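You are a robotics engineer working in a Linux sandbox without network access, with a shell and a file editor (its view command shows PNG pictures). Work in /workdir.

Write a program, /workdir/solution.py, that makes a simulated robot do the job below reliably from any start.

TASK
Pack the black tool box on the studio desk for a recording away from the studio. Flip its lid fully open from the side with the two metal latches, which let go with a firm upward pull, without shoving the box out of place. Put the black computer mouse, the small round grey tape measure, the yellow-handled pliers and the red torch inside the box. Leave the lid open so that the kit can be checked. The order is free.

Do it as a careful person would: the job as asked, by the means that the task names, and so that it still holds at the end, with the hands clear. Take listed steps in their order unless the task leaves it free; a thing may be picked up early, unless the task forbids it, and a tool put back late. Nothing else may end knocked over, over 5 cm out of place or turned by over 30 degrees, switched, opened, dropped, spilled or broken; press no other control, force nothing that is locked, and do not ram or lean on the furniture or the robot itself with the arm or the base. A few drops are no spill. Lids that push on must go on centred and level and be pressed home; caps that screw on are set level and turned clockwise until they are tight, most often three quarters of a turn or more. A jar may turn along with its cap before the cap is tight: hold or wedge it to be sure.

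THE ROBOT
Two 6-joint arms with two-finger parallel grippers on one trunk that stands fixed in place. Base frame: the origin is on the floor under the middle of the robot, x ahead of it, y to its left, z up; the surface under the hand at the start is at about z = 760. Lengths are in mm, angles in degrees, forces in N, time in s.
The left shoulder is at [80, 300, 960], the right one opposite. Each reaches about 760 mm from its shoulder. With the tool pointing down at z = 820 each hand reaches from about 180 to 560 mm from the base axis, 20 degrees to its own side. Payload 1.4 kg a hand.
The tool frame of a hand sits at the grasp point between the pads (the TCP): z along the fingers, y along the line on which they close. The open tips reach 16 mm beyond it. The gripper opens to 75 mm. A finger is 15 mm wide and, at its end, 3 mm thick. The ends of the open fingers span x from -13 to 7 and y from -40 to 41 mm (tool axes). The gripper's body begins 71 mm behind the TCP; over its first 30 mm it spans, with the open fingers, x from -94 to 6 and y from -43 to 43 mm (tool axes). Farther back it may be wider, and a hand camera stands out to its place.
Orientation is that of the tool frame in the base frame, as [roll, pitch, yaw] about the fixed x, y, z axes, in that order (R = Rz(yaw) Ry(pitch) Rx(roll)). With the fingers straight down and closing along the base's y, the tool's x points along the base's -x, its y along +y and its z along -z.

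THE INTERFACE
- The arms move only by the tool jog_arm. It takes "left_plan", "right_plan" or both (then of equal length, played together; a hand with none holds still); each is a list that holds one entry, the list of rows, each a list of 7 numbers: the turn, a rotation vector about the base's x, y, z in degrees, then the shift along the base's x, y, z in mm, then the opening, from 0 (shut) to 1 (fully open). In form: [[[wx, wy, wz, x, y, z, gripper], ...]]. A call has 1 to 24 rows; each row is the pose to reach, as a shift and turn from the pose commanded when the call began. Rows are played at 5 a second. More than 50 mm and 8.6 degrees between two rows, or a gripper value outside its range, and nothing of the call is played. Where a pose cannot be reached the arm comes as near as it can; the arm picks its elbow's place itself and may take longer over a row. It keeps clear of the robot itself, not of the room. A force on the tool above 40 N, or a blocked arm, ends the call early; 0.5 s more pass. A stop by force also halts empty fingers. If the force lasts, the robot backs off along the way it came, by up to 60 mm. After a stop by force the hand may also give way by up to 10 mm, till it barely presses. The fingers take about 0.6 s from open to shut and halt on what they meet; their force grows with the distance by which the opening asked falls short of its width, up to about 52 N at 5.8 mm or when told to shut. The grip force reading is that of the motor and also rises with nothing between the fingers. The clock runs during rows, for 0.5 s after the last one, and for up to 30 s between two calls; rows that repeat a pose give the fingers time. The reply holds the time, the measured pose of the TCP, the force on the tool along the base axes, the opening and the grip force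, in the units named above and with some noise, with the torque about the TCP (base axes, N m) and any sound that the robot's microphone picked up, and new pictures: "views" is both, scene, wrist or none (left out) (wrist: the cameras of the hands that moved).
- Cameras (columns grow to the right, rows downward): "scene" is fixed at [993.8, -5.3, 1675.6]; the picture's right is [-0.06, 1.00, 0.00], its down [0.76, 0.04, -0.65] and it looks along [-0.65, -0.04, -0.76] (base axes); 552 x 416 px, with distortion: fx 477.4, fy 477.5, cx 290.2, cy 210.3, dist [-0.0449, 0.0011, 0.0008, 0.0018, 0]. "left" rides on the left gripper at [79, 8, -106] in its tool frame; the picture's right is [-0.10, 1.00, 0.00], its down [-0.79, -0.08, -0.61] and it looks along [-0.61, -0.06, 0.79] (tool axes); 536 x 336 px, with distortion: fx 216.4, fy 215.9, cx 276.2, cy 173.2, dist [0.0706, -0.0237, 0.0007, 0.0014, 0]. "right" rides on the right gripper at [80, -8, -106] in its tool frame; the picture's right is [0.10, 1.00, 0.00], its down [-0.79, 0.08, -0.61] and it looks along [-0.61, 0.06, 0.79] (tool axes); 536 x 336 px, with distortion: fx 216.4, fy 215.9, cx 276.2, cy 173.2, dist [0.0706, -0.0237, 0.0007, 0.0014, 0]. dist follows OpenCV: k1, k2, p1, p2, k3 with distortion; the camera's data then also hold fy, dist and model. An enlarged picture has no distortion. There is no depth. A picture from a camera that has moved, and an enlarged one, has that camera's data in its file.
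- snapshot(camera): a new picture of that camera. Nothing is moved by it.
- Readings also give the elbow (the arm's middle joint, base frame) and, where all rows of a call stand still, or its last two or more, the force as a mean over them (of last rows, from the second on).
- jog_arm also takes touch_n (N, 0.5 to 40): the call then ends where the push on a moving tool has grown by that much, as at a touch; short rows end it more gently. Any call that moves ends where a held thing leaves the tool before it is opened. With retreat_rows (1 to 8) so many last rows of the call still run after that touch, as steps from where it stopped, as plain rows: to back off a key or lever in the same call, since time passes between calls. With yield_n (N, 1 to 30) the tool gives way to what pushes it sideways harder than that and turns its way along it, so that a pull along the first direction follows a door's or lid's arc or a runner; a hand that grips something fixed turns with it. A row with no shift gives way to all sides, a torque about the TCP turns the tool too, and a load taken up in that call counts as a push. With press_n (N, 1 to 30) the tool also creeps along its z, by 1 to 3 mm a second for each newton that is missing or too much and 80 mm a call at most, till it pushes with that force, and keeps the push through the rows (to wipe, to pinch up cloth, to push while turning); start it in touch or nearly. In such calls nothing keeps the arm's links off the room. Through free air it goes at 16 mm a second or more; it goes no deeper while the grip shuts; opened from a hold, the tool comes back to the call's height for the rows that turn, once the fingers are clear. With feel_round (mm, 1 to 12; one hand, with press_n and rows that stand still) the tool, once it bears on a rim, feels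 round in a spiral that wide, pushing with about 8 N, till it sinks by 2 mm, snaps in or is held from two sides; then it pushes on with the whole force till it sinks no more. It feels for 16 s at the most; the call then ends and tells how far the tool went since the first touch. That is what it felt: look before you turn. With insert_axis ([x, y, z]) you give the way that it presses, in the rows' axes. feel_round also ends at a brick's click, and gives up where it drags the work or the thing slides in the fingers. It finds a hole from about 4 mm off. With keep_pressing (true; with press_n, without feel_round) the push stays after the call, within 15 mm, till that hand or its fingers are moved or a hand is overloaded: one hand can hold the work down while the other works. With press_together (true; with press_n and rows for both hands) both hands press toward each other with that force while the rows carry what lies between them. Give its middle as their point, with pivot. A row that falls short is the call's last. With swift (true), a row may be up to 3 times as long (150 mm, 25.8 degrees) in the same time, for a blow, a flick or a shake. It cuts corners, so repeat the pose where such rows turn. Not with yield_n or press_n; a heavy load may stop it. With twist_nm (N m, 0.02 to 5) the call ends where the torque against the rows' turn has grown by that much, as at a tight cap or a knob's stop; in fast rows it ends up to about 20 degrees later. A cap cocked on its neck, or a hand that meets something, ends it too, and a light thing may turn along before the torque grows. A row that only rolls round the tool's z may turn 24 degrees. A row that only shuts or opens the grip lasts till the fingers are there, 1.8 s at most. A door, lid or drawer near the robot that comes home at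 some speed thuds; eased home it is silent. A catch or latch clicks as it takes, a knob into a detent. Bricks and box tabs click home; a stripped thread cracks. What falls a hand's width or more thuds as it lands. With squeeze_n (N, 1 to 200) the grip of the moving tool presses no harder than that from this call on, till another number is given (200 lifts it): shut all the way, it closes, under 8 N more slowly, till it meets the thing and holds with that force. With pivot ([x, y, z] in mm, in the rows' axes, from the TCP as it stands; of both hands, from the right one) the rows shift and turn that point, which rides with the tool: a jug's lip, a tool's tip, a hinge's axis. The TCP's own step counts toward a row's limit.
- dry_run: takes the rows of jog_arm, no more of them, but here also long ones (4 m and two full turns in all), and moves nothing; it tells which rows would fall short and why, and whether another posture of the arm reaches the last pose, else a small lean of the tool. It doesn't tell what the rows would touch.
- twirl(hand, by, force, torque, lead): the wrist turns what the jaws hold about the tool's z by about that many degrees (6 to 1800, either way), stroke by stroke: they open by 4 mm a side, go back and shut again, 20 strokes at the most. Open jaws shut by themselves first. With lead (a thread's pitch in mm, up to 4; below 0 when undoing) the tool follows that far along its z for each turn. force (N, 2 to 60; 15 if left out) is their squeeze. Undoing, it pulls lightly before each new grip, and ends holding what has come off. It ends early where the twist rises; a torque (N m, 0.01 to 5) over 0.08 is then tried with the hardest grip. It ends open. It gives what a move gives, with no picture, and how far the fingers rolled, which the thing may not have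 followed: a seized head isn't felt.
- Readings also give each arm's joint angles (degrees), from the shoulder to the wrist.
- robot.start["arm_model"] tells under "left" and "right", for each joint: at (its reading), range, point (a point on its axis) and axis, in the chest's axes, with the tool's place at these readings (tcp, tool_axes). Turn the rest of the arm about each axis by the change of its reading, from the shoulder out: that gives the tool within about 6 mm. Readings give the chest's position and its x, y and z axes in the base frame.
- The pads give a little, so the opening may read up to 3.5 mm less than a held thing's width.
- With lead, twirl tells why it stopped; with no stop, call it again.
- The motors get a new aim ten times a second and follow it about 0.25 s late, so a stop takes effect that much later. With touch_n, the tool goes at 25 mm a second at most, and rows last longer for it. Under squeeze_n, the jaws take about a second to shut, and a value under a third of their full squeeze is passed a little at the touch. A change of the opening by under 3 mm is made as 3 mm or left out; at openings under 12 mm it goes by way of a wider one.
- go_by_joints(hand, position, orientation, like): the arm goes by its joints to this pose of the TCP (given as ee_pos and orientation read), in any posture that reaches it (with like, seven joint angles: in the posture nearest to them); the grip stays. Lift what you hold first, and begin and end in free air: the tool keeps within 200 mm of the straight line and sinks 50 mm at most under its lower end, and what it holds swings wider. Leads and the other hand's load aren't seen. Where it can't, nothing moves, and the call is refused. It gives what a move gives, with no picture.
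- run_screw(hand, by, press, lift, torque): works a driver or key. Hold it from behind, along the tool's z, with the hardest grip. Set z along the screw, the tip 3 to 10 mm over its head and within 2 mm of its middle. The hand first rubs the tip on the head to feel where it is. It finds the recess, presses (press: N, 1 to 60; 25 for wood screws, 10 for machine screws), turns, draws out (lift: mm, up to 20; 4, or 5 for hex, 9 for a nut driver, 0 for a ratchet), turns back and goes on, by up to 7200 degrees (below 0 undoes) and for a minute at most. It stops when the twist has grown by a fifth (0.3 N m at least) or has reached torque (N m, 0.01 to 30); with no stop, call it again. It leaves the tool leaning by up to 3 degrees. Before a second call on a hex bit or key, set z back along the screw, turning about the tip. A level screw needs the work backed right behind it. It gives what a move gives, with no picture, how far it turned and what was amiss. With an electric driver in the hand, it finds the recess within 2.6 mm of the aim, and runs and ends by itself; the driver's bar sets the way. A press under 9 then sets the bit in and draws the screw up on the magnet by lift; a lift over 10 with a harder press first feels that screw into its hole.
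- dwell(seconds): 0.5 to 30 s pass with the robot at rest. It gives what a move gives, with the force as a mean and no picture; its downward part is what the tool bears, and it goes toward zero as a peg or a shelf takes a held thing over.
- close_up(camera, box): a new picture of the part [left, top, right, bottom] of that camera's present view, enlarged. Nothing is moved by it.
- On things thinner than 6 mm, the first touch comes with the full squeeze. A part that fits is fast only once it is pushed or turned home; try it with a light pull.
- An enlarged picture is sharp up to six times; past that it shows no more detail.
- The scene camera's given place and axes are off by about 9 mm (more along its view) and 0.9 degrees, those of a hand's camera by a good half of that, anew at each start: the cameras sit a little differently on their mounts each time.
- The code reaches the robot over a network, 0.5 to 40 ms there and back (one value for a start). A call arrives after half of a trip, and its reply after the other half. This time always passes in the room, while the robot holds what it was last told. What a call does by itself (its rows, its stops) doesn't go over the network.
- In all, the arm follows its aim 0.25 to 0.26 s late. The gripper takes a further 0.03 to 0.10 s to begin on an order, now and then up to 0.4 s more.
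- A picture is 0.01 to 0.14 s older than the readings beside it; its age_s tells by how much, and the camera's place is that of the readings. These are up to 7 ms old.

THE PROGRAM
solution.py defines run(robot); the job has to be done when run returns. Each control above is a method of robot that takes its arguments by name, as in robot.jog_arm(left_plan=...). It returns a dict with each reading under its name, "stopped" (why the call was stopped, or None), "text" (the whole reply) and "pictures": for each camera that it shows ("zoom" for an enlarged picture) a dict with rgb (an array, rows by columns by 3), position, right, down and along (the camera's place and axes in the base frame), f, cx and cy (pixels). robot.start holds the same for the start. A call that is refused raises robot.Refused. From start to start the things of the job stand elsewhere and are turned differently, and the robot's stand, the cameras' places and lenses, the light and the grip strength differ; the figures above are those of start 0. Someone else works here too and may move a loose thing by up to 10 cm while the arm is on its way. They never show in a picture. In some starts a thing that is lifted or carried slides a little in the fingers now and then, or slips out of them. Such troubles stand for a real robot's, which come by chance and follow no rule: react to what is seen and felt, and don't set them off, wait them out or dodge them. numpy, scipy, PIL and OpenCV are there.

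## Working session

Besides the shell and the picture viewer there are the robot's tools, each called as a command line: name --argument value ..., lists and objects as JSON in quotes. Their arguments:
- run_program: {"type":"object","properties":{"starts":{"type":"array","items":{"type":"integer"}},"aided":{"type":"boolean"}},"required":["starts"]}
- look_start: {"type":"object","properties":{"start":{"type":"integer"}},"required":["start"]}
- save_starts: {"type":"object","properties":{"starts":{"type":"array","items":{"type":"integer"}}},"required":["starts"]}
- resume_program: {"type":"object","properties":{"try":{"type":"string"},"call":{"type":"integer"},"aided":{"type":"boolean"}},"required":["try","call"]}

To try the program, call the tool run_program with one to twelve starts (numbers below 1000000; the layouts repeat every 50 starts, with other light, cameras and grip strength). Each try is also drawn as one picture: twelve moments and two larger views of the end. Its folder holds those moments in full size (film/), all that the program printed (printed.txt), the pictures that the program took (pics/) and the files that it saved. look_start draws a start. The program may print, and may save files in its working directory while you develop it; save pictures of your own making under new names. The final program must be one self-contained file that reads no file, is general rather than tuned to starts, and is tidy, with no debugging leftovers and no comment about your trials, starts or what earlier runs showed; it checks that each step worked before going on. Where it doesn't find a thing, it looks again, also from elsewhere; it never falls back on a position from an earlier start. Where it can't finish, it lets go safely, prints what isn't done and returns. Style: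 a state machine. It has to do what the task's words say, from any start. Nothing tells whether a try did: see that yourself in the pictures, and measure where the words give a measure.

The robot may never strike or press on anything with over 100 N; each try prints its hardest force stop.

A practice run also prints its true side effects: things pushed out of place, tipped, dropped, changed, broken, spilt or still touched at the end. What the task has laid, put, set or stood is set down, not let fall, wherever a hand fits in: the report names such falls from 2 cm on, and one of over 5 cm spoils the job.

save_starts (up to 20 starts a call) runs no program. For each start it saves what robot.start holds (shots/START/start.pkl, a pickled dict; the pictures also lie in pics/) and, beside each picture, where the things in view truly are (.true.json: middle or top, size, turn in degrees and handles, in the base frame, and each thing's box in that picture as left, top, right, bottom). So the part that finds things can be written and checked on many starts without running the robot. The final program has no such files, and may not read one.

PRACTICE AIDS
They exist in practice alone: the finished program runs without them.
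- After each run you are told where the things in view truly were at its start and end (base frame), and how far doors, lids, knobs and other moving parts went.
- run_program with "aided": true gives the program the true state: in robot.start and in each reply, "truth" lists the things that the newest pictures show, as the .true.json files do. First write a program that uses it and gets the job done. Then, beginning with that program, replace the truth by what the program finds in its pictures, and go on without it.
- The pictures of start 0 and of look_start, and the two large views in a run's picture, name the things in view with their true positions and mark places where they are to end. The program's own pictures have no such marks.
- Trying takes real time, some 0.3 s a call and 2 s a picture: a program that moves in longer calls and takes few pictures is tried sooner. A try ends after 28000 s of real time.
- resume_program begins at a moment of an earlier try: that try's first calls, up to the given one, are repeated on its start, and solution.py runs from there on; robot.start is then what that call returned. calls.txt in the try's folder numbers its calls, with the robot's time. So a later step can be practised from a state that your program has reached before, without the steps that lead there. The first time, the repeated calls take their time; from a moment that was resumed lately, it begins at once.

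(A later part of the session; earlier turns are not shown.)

View /workdir/runs/009_start47/pics/006_zoom.png

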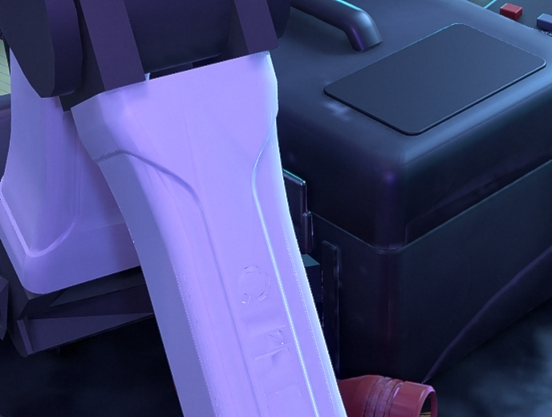

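```bash
cd /workdir && cat dev/x9.py | head -50; cat dev/x7lib.py | head -60; grep -n "seam\|ledge\|latch" dev/x*.py | head
```

```text
def experiment(job):
    R = job.robot; box = job.box; true_box(job)
    solids = FIXED + [Solid(R.T[n]['centre'], np.array(R.T[n]['size']) / 2, about(2, R.T[n]['yaw']), 8) for n in ('computer mouse', 'tape measure', 'pliers', 'torch')]
    a, h = job.arms; c = np.array([-3, -19.1, 12.5, -98.3])
    Q = lambda s, out=0: inverse(h.side, *(lambda p, ax: (p - out * box.frame[1][:, 1], ax))(*lip_poses(box, c, s)), nearest=True)
    h.opening = 0.; h.travel(Q(-30, 30), solids + box.solids() + a.solids(), 20); h.settle()
    h.play([Q(-30, 15), Q(-30, 8)]); h.settle(); R.watch = True
    for s in (-20, -10, -5, 0, 5, 10, 20, 30, 45, 60):
        h.play([Q(s)]); tell(job, h, tag=s)
        if s in (0, 20): R.close_up(camera='right', box=[150, 80, 400, 237])
    R.watch = False
    h.play([Q(20), Q(0, 10), Q(-20, 10), Q(-40, 5), Q(-40, 0)]); true_box(job)
    for depth in (20, 45, 70):
        R.watch = True; ok = jog({h: [h.order(Q(s)) for s in (depth, depth)]}, swift=True)
        tell(job, h, tag=f'swift {depth}')
        if not ok or lidstate(job)[0] > 1: break
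        h.play([Q(20), Q(0, 10), Q(-20, 10), Q(-40, 5), Q(-40, 0)]); true_box(job); R.watch = False;  h.play([Q(-40)]); h.settle(); tell(job, h)

def true_box(job):
    T = job.robot.T['tool box']
    if not hasattr(job, 'T0'): job.T0 = T
    if not hasattr(job, 'P0'): job.P0 = job.box.place.copy()
    job.box.place = job.P0 + [*(np.array(T['centre']) - job.T0['centre'])[:2], T['yaw'] - job.T0['yaw']]
def lidstate(job):
    R = job.robot; L = R.T['tool box lid']; T = R.T['tool box']
    return L['now'], int(L['pivot'][2]) - 885, int(L['handles'][0][2]) - 891, ((np.array(T['centre']) - job.T0['centre']) @ job.box.frame[1])[:2], T['yaw'] - job.T0['yaw']
def see(job, a):
    job.robot.watch = True; jog({a: [a.aim]}); job.robot.watch = False
def hang(job, a, tcp, axes, top=26, torque=0.2, start=(8, 14, 17)):
    B = job.box.frame[1]; z0 = a.pose[0][2]
    for f in (*start, *range(18, top)):
        rise = a.pose[0][2] - z0
        if rise > 10 and f > 17: break
        held = inverse(a.side, tcp + rise * UP, axes, nearest=True)
        a.trim += 0.6 * (held - a.q)
        jog({a: [a.order(held, f * UP, -torque * B[:, 0])] * 2})
    return f
def relatch(job, a, tcp, axes):
    """lower, put the box back, press the lid home"""
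    R = job.robot; a.trim[:] = 0
    q = inverse(a.side, tcp + 5 * UP, axes, nearest=True)
    jog({a: [a.order(q, 2 * UP)] * 3})
    for f in (-12, -22, -30):
        a.trim += 0.6 * (q - a.q)
        R.watch = True; jog({a: [a.order(q, f * UP)] * 3}); R.watch = False
        if R.T['tool box lid']['now'] < 0.5: break
    a.trim[:] = 0
    jog({a: [a.order(q, 8 * UP)] * 3})
    for _ in range(3):
        a.trim += 0.7 * (q - a.q); jog({a: [a.order(q, 9 * UP)] * 2})
    a.trim[:] = 0; jog({a: [a.order(a.q)] * 2}); see(job, a)
def rear_poses(box, c, back, z, dip):
    x, heading, tilt, roll = c.T
    axes = tool_axes(box.place[2] - 90 + heading, 90 - tilt) @ about(2, roll)
    tip = pose_of(box.frame, np.stack([x, 0 * x + 104 + back, 0 * x + z + back * np.tan(np.radians(dip))], -1))[0]
    return tip - 16 * axes[..., 2], axes
TIP = np.array([(x, s * y, z) for z, xs, y in ((16, (-8, 6), 3), (-14, (-26, 8), 9)) for x in xs for s in (-1, 1)], float)
TIP = (TIP[:4, None] + (TIP[4:] - TIP[:4])[:, None] * np.linspace(0, 1, 31)[:, None]).reshape(-1, 3)
TIP = np.vstack([TIP] + [TIP[31 * i] + (TIP[31 * j] - TIP[31 * i]) * np.linspace(0, 1, 16)[:, None] for i, j in ((0, 1), (2, 3), (0, 2), (1, 3))])
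def lip_geometry(c):
    along, heading, tilt, roll = c.T
    axes = tool_axes(90 + heading, 90 - tilt) @ about(2, roll)
    pts = TIP @ np.swapaxes(axes, -1, -2)
    d = pts[..., 1].max(-1, keepdims=True) - pts[..., 1]
    h = lambda k: (pts[..., 2] - 8 * np.maximum(d - k, 0)).max(-1)
    return axes, np.stack([np.take_along_axis(pts[..., 0], d.argmin(-1)[..., None], -1)[..., 0], pts[..., 1].max(-1), h(4.5)], -1), (h(5.5) - h(2.5)) / 3
def lip_poses(box, c, s, slant=0.25, run=55):
    axes, off, slope = lip_geometry(c)
    p = np.stack([c[..., 0], 0 * c[..., 0] - 104 + 3 + slant * (s + 20), 0 * c[..., 0] + 125 + s], -1) - off
    return pose_of(box.frame, p, axes)
def plan_lip(box, side, solids, run=50):
    def score(c):
        v = [room_and_gap(side, inverse(side, *lip_poses(box, c, s)), hand_balls(0)[18:], solids + box.solids(), 15) for s in (-run, 0)]
        return np.min(v, 0) - (c[:, 0] / 8) ** 2 - 0.5 * np.degrees(np.arctan(lip_geometry(c)[2]))
    return search(score, (-20, -70, -15, -180), (20, 70, 45, 180), 4000, 7)
def stroke(side, q, direction):
    """joint change per mm of fingertip travel, the three big joints only"""
dev/x7.py:28:            relatch(job, a, tcp, axes); print('  back', lidstate(job))
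dev/x7lib.py:21:def relatch(job, a, tcp, axes):
```

```bash
which gcc cc g++ clang tcc rustc go 2>&1; python3 -c "import numba" 2>&1; python3 -c "import mujoco" 2>&1; python3 -V; cd /workdir; for r in 022_start15 025_start15 026_start15 031_start16 033_start16 034_start19; do echo == $r; cut -c1-190 runs/$r/printed.txt | grep -v "pull\|STOP" | tail -12; done
```

```text
which: no gcc in (/usr/local/sbin:/usr/local/bin:/usr/sbin:/usr/bin:/sbin:/bin)
which: no cc in (/usr/local/sbin:/usr/local/bin:/usr/sbin:/usr/bin:/sbin:/bin)
which: no g++ in (/usr/local/sbin:/usr/local/bin:/usr/sbin:/usr/bin:/sbin:/bin)
which: no clang in (/usr/local/sbin:/usr/local/bin:/usr/sbin:/usr/bin:/sbin:/bin)
which: no tcc in (/usr/local/sbin:/usr/local/bin:/usr/sbin:/usr/bin:/sbin:/bin)
which: no rustc in (/usr/local/sbin:/usr/local/bin:/usr/sbin:/usr/bin:/sbin:/bin)
which: no go in (/usr/local/sbin:/usr/local/bin:/usr/sbin:/usr/bin:/sbin:/bin)
Traceback (most recent call last):
  File "<string>", line 1, in <module>
    import numba
ModuleNotFoundError: No module named 'numba'
Python 3.13.15
== 022_start15
[ -1.1  -3.   12.7 -74.6] 24.5720551516738
8  l [  4.9   4.6 201.9] F[ 2.2  7.3 -0.7] w22.2 r [  0.7 179.2 115.4] F[ 2.3  0.2 -0.1] w0.0 lid -0.0 z 0 0 box [0. 0.] 0.0
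15 tap (45, 30, 15, 0, -8, 20, 60) l [  5.3   2.2 213.4] F[  0.4  -0.2 -15.7] w22.1 r [ -3.  180.  105.2] F[ 9.4  0.7 -2.2] w0.0 lid 0.1 z 4 8 box [ 1.7 -4.8] 1.0
16 tap (30, 0, -10, 30, 60) l [  5.2   3.1 213.3] F[ -0.2  -1.2 -16. ] w22.1 r [ -3.6 180.7 103.4] F[-5.9 -0.9 -0.3] w0.0 lid 0.1 z 4 7 box [ 2.6 -3.7] 1.0
17 tap (15, -15, 30, 60) l [  5.3   3.6 213.4] F[  0.4  -1.9 -15.2] w22.1 r [ -3.1 181.  104.2] F[-0.8 -0.4 -1.2] w0.0 lid 0.1 z 4 7 box [ 2.4 -2.7] 1.0
18 tap (-15, 30, 60) l [  5.2   2.6 213.6] F[  0.6  -1.8 -16.6] w22.1 r [ -0.8 181.6 109.3] F[-5.6 -0.3  1.6] w0.0 lid 0.1 z 4 8 box [ 2.7 -4.6] 1.0
19 tap (-35, 60) l [  5.6   4.2 213.7] F[ -0.2  -9.  -13.9] w22.1 r [  6.4 187.2 114.8] F[ 9.5  1.  -2.3] w0.0 lid 0.1 z 2 9 box [ 1.6 -3.8] 1.0
20 tap (-60, 60) l [  2.   -9.2 233.1] F[  0.8   5.1 -13.1] w21.8 r [ -0.1 185.9 104.3] F[ 5.3  1.3 -3.1] w0.0 lid 14.6 z 2 53 box [ -1.8 -34.7] 1.0
== 025_start15
  File "solution.py", line 761, in route
    path = find_path(start, goal, is_free)
  File "solution.py", line 230, in find_path
    if passable(start, goal):
       ~~~~~~~~^^^^^^^^^^^^^
  File "solution.py", line 228, in passable
    return is_free(joint_line(a, b)).all()
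                   ~~~~~~~~~~^^^^^^
  File "solution.py", line 221, in joint_line
    count = int(np.linalg.norm((b - a) * Q_WEIGHT) / step) + 1
            ~~~^^^^^^^^^^^^^^^^^^^^^^^^^^^^^^^^^^^^^^^^^^^
ValueError: cannot convert float NaN to integer
== 026_start15
  depth 55 (20.6, 8, 74, array([ -0.1, -39.5]), 1.0)
  back (7.9, 0, 29, array([ -0.3, -18.2]), 1.0)
  depth 25 (6.0, 0, 22, array([ -0.3, -20.2]), 1.0)
  back (9.2, 0, 33, array([ -0.6, -18.2]), 1.0)
  depth 25 (2.2, 0, 8, array([ -0.5, -19.2]), 1.0)
  back (7.0, 0, 25, array([ -0.5, -19.2]), 1.0)
lift [ -0.1  -0.1 -30.  -30.   -0.3] 13.362381517264566 [-0.  -0.5 -0.9]
  depth 25 (19.5, 35, 68, array([ -2.2, -36.6]), 1.0)
  call 112 heard: click
  back (-0.0, 0, 0, array([  4.5, -18.6]), -1.0)
  depth 25 (-0.0, 0, 0, array([  6.4, -14.1]), 1.0)
  back (-0.0, 0, 0, array([  5.3, -13.3]), 1.0)
== 031_start16
[array([   6.8, -109.5,   79.9]), array([   5.2, -105.2,  104.5]), array([   4.8, -102.1,  124.3]), array([  6.4, -96.8, 163.9])]
16  l [ -4.6  -3.6 202.3] F[ -2.3  -7.4 -18. ] w22.0 r [   1.8 -132.1   83. ] F[ 0.5 -1.1 -0.4] w0.0 lid 0.1 z 0 1 box [-1. -1.] 0.0
19 30 l [ -4.3  -0.6 203.3] F[ -2.3  -5.4 -17.7] w22.0 r [   1.4 -119.7  130.7] F[ 4.6 -1.5 -5. ] w0.0 lid 0.1 z 1 2 box [-2.1  1.9] 1.0
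26 55 l [ -4.5   2.  207.2] F[ -2.1  -2.2 -14.1] w22.2 r [   1.5 -117.9  137.9] F[-10.5  -2.9  -8.5] w0.0 lid 0.1 z 2 7 box [-6.1  4.9] 1.0
31 80 l [ -2.7   6.2 215.5] F[ -2.7   0.6 -12.7] w22.2 r [   6.6 -117.9  154.3] F[-10.3  -2.6  -8.5] w0.0 lid 0.1 z 1 23 box [-8.   3.9] 2.0
38 100 l [  0.8  22.3 240.9] F[-2.7  5.3 -4.5] w20.0 r [   8.3 -110.9  211.6] F[ 0.2 -3.1 -2.3] w0.0 lid 22.9 z 0 82 box [-5.   2.9] 2.0
== 033_start16
74 set back [-30.8   7.3   0.2] | lid 2.4 z 1 9 box [-0.1  3. ] -1.0
Traceback (most recent call last):
  File "solution.py", line 1360, in run
    try: _run(robot)
         ~~~~^^^^^^^
  File "solution.py", line 1300, in run
    state = getattr(job, state)()
  File "solution.py", line 1233, in unlatch
    free = self.lid_rises(arm)
  File "solution.py", line 1166, in lid_rises
    raise Failed("the carry bar slipped out")
<run_path>.Failed: the carry bar slipped out
== 034_start19
bar left 21.2 miss [-2.4 -1.3  3. ]
70 blow 70 -70 0 0 width 0.0 | lid -0.0 z 1 1 box [ -0.9 -25.7] 0.0
72 drawn back | lid -0.0 z 1 1 box [ -0.9 -25.7] 0.0
Traceback (most recent call last):
  File "solution.py", line 1360, in run
    try: _run(robot)
         ~~~~^^^^^^^
  File "solution.py", line 1300, in run
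    state = getattr(job, state)()
  File "solution.py", line 1230, in unlatch
    raise Failed("the carry bar slipped out")
<run_path>.Failed: the carry bar slipped out
```

```bash
cd /workdir; ls; ls dev; wc -l dev/p*.py
```

```text
dev
pics
runs
shots
solution.py
start0
view
boxP.pkl
build.sh
common.py
data.py
dry.py
fake.py
feas.py
feas2.py
kin.py
lib0.py
mkck.py
mkstate.py
mont.py
off.py
ov_arm.py
p1_kin.py
p2_eye.py
p2b_cal.py
p2c_find.py
p3_arm.py
p4_box.py
p5_things.py
p6_job.py
p6_old.bak
probe_bot.py
probe_latch.py
sfm.py
sim.py
sim2.py
state.py
t1.py
t10.py
t11.py
t12.py
t13.py
t14.py
t15.py
t16.py
t17.py
t18.py
t19.py
t2.py
t20.py
t21.py
t22.py
t23.py
t24.py
t25.py
t3.py
t30.py
t31.py
t32.py
t33.py
t34.py
t35.py
t36.py
t37.py
t38.py
t39.py
t4.py
t40.py
t41.py
t42.py
t43.py
t44.py
t45.py
t46.py
t47.py
t48.py
t5.py
t6.py
t7.py
t8.py
t9.py
tail_lid.py
tail_log.py
tail_res.py
x1.py
x2.py
x3.py
x4.py
x5.py
x6.py
x7.py
x7lib.py
x8.py
x9.py
  303 dev/p1_kin.py
  130 dev/p2_eye.py
   98 dev/p2b_cal.py
  143 dev/p2c_find.py
  149 dev/p3_arm.py
  228 dev/p4_box.py
  226 dev/p5_things.py
  517 dev/p6_job.py
   51 dev/probe_bot.py
   40 dev/probe_latch.py
 1885 total
```

```bash
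cd /workdir; cat dev/p4_box.py
```

```text
# ----------------------------------------------------------------- the box

class Box:
    """The tool box: its place (x, y, yaw) and its lid's angle."""

    HINGE = np.array([0.0, 106.0, 124.0])
    BAR_HEIGHT, LID_TOP, FLOOR, WIDE_OPEN = 191.0, 177.0, 4.0, 105.0
    INSIDE = np.array([190.0, 94.0])

    def __init__(self, place, angle=0.0):
        self.place, self.angle = np.array(place, float), angle

    @property
    def frame(self):
        return np.append(self.place[:2], DESK), about(2, self.place[2])

    @property
    def is_open(self):
        return self.angle > 98

    def contains(self, places):
        return (abs((places[..., :2] - self.place[:2]) @ self.frame[1][:2, :2]) < self.INSIDE).all(-1)

    def lid_frame(self, angle):
        """The frame in which the lid, at any angle, keeps the coordinates it has when shut."""
        hinge, axes = pose_of(self.frame, self.HINGE, about(0, -np.asarray(angle, float)))
        return hinge - apply(axes, self.HINGE), axes

    @staticmethod
    def block(frame, centre, half, radius=0.0):
        return Solid(pose_of(frame, centre)[0], np.subtract(half, radius), frame[1], radius)

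    def body(self):
        return [self.block(self.frame, (0, 0, 62), (199, 105, 62), 2)]

    def walls(self):
        return [self.block(self.frame, centre, half) for s in (-1, 1)
                for centre, half in (((0, 100 * s, 62), (199, 5, 62)), ((195 * s, 0, 62), (4, 105, 62)))]

    def lid(self, angle):
        return [self.block(self.lid_frame(angle), (0, 0, 150), (199, 105, 27), 10)]

    def bar(self, angle):
        return [self.block(self.lid_frame(angle), (0, 0, 187), (88, 12, 11), 6)]

    def skirt(self, angle):
        return [self.block(self.lid_frame(angle), (0, -102, 150), (199, 3, 27))]

    def lid_load(self, angle):
        """The force at the bar that carries the lid."""
        return 6.0 * np.cos(np.radians(angle + 16)) * self.lid_frame(angle / 2 + 10)[1][:, 2]

    def solids(self):
        return (self.walls() if self.angle > 45 else self.body()) + self.lid(self.angle) + self.bar(self.angle)

    def agreement(self, views, states, sigma):
        """How well the views bear out states (x, y, yaw, lid angle) of the box."""
        body = frames(states)
        hinge, axes = pose_of(body, self.HINGE, about(0, -states[:, 3]))
        lid = hinge - apply(axes, self.HINGE), axes
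        shapes = (RIM_EDGES, OPEN_LID_EDGES) if states[0, 3] > 45 else (BODY_EDGES, LID_EDGES)
        parts = [agreement(shape, "grey", sigma, views, *frame, margin=300) for shape, frame in zip(shapes, (body, lid))]
        return (np.mean(parts, 0) + np.min(parts, 0)) / 2

    def fit(self, views, reach, angles):
        """The best state within `reach` mm of the present place, and its score."""
        spread = np.array([reach, reach, reach / 3])
        low, high = np.append(self.place - spread, angles[0]), np.append(self.place + spread, angles[1])
        state = search(lambda x: self.agreement(views, x, 2.5), low, high, 150 * int(reach), 4)[0]
        for sigma in (1.2, 0.6):
            state, score = climb(lambda x: self.agreement(views, x, sigma), state[None], np.multiply(sigma, (4, 4, 1, 2)), 5, 6, 80, low, high)
        return state, score


def room_and_gap(side, q, hand, solids, enough=25.0):
    """How comfortable postures are, in mm: the lesser of their joint room and their clearance."""
    value = np.minimum(3 * joint_room(q), enough)
    reached = value > 0
    if reached.any():
        value[reached] = np.minimum(value[reached], clearance(side, q[reached], hand, solids))
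    return np.where(reached, value, value - 60)


class Lift:
    """A way for one hand to hold the carry bar and raise the lid to an angle."""

    LOW, HIGH = (-1, -45, -45, -48, -25), (1, 50, 45, 48, 25)

    def __init__(self, box, side, angle, solids, lean=0.0):
        self.box, self.side, self.angle, self.solids, self.lean = box, side, angle, solids, lean
        self.choice, self.value = search(self.score, self.LOW, self.HIGH, 1500, 5)

    def poses(self, angle, back=0.0, choices=None):
        flip, tilt, first_lean, last_lean, along = (self.choice if choices is None else choices).T
        lean = first_lean + (last_lean - first_lean) * np.asarray(angle) / self.angle
        axes = about(0, lean) @ tool_axes(180 * (flip > 0), tilt)
        point = np.multiply.outer(along, (1, 0, 0)) + self.box.BAR_HEIGHT * UP
        back = back + straddle(point, axes, 24, self.box.LID_TOP + 1)
        return pose_of(self.box.lid_frame(angle), point - axes[..., 2] * back[..., None], axes)

    def posture(self, angle, back=0.0, choices=None):
        return inverse(self.side, *self.poses(angle, back, choices))

    def score(self, choices):
        hand, values = hand_balls(45)[12:], []
        steps = [(angle, 0) for angle in np.linspace(0, self.angle, int(self.angle / 20) + 2)] + [(0, 30), (self.angle, 30)]
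        for angle, back in steps:
            solids = self.solids + self.box.body() + self.box.lid(angle)
            values.append(room_and_gap(self.side, self.posture(angle, back, choices), hand, solids, 18) + (back > 0) * 6)
        _, tilt, first_lean, last_lean, along = (choices - (0, 0, self.lean, self.lean, 0)).T
        strain = (tilt / 25) ** 2 + (first_lean / 18) ** 2 + (last_lean / 22) ** 2 + (along / 15) ** 2
        return np.min(values, 0) - strain - ((choices[:, 2] - choices[:, 3]) / 30) ** 2


class Push:
    """A way for the shut fingers of the other hand to get under the raised lid and push it over."""

    LOW, HIGH = (-60, -140, -60, -60, -35, -20, -180), (60, 140, 60, 60, 20, 40, 180)
    LAST = 88.0

    def __init__(self, box, side, wedge, solids, holder):
        self.box, self.side, self.wedge, self.solids, self.holder = box, side, wedge, solids, holder
        self.first = wedge / 2
        self.choice, self.value = search(self.score, self.LOW, self.HIGH, 4000, 7)

    def poses(self, angle, back=0.0, choices=None):
        choices = self.choice if choices is None else choices
        share = ((np.asarray(angle) - self.first) / (self.LAST - self.first))[..., None]
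        along, heading, rise = np.moveaxis(choices[..., 0:6:2] * (1 - share) + choices[..., 1:6:2] * share, -1, 0)
        depth = np.interp(angle, (30, 75), (0, 46)) + 0 * along
        tip = pose_of(self.box.lid_frame(angle), np.stack([along, 0 * along - 68 + depth / 5, 124 + depth], -1))[0]
        axes = tool_axes(self.box.place[2] + 90 + heading, 90 + rise) @ about(2, choices[..., 6])
        return tip - axes[..., 2] * (16 + back), axes

    def posture(self, angle, back=0.0, choices=None):
        return inverse(self.side, *self.poses(angle, back, choices))

    def score(self, choices):
        hand, box, values = hand_balls(0), self.box, []
        fixed = self.solids + box.body()
        for back in (0, 35, 70):
            solids = fixed + self.holder + box.lid(self.wedge) + (box.lid(0) if back == 70 else [])
            values.append(room_and_gap(self.side, self.posture(self.first, back, choices), hand, solids))
        values.append(room_and_gap(self.side, self.posture(self.wedge, 0, choices), hand, fixed + self.holder))
        for angle in np.linspace(self.wedge, self.LAST, 6):
            q = self.posture(angle, 0, choices)
            values.append(room_and_gap(self.side, q, hand[18:], fixed + box.lid(angle)) + 8)
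            if angle > 55:
                values.append(room_and_gap(self.side, q, hand[:18], box.skirt(angle)) + 8)
        return np.min(values, 0) - 0.04 * abs(choices[:, 2:4]).sum(1) - 0.01 * abs(choices[:, :2]).sum(1)


class Blow:
    """A brisk stroke of the shut fingers that jerks the latches open while the other hand pulls on the lid.

    The box is lighter than the latches' hold, so a steady pull alone mostly lifts it whole.
    A level gives the stroke's two rows (mm), the other hand's extra pull (N) and the fingers' bite (mm).
    """

    RUN_UP = 70.0

    def __init__(self, box, side, solids):
        self.box, self.side, self.solids = box, side, solids
        self.choice, self.value = search(self.score, self.LOW, self.HIGH, 4000, 7)

    def posture(self, run, bite=0.0):
        q, rates, _ = self.stroke(self.choice, bite)
        return q + run * rates

    def stroke(self, choices, bite=0.0):
        """The posture at the touch, the joints' change per mm of the stroke, and the wrist's give in mm per N."""
        tcp, axes = self.touch(choices)
        q = inverse(self.side, *pose_of(self.box.frame, tcp + bite * self.INWARD, axes))
        tcp, axes, _ = forward(self.side, np.nan_to_num(q, nan=45.0)[..., None, :] + 0.01 * np.eye(7, 6, -1))
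        tips = tcp + 16 * axes[..., 2]
        levers, way = (tips[..., 1:, :] - tips[..., :1, :]) / 0.01, self.box.frame[1] @ unit(self.WAY)
        rates = apply(np.linalg.pinv(np.swapaxes(levers[..., :3, :], -1, -2)), way)
        give = ((np.degrees(levers[..., 3:, :]) @ way) ** 2 / Arm.STIFFNESS[3:]).sum(-1) / 1000
        return q, np.concatenate([rates, 0 * rates], -1), give

    def score(self, choices):
        q, rates, give = self.stroke(choices)
        hand, box = hand_balls(0), self.box.solids()
        values = [room_and_gap(self.side, q + s * rates, hand[18:], box, 15) for s in (-self.RUN_UP, 0)]
        values += [room_and_gap(self.side, q + s * rates, hand, self.solids, 15) for s in (-self.RUN_UP, 0, self.CARRY)]
        return np.min(values, 0) - self.strain(choices) - 5 * give - 10 * np.maximum(np.linalg.norm(rates, axis=-1) - 0.3, 0)


class Flick(Blow):
    """Upward, under the lip between the two latches."""

    LOW, HIGH = (-20, -75, -15, -180), (20, 75, 45, 180)
    WAY, INWARD, CARRY, LEAN = (0, 0.15, 1), np.array([0.0, 1.0, 0.0]), 150.0, 0.0
    LEVELS = ((75, 100, 0, 2), (75, 160, 0, 2), (75, 215, 0, 3), (75, 215, 0, 6), (75, 215, 8, 3), (75, 215, 8, 0))
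    TIP = np.array([(x + t * widen, s * (3 + 6 * t), 16 - 30 * t)
                    for x, widen in ((-8, -18), (-1, -8), (6, 2)) for s in (-1, 1) for t in np.linspace(0, 0.6, 19)])

    def hook(self, choices):
        """Tool axes, the spot of the fingertips that meets the lip, and how steeply they slope off it there."""
        axes = tool_axes(90 + choices[..., 1], 90 - choices[..., 2]) @ about(2, choices[..., 3])
        x, y, z = np.moveaxis(self.TIP @ np.swapaxes(axes, -1, -2), -1, 0)
        depth = y.max(-1, keepdims=True) - y
        low, top, high = ((z - 8 * np.maximum(depth - d, 0)).max(-1) for d in (2.5, 4.5, 5.5))
        return axes, np.stack([x[..., ::19].mean(-1), y.max(-1), top], -1), np.degrees(np.arctan2(high - low, 3))

    def touch(self, choices):
        axes, spot, _ = self.hook(choices)
        return np.multiply.outer(choices[..., 0], (1, 0, 0)) + (0, -99, 128) - spot, axes

    def strain(self, choices):
        return (choices[:, 0] / 8) ** 2 + 0.4 * np.maximum(self.hook(choices)[2] - 15, 0)


class Knock(Blow):
    """Level, on the wall under the hinge: for latches that face away, out of the arms' reach."""

    LOW, HIGH = (-120, -60, -10, -180), (120, 60, 60, 180)
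    WAY, INWARD, CARRY, LEAN = (0, -1, 0), np.zeros(3), 40.0, -8.0
    LEVELS = ((70, -70, 0, 0), (75, -70, 10, 0), (75, -70, 20, 0), (75, -70, 30, 0), (75, -20, 30, 0), (75, -20, 38, 0))

    def touch(self, choices):
        axes = tool_axes(choices[..., 1] - 90, 90 - choices[..., 2]) @ about(2, choices[..., 3])
        return np.multiply.outer(choices[..., 0], (1, 0, 0)) + (0, 104, 118) - 16 * axes[..., 2], axes

    def strain(self, choices):
        return 6 + (choices[:, 0] / 30) ** 2 + (choices[:, 1] / 25) ** 2 + ((choices[:, 2] - 10) / 15) ** 2
```

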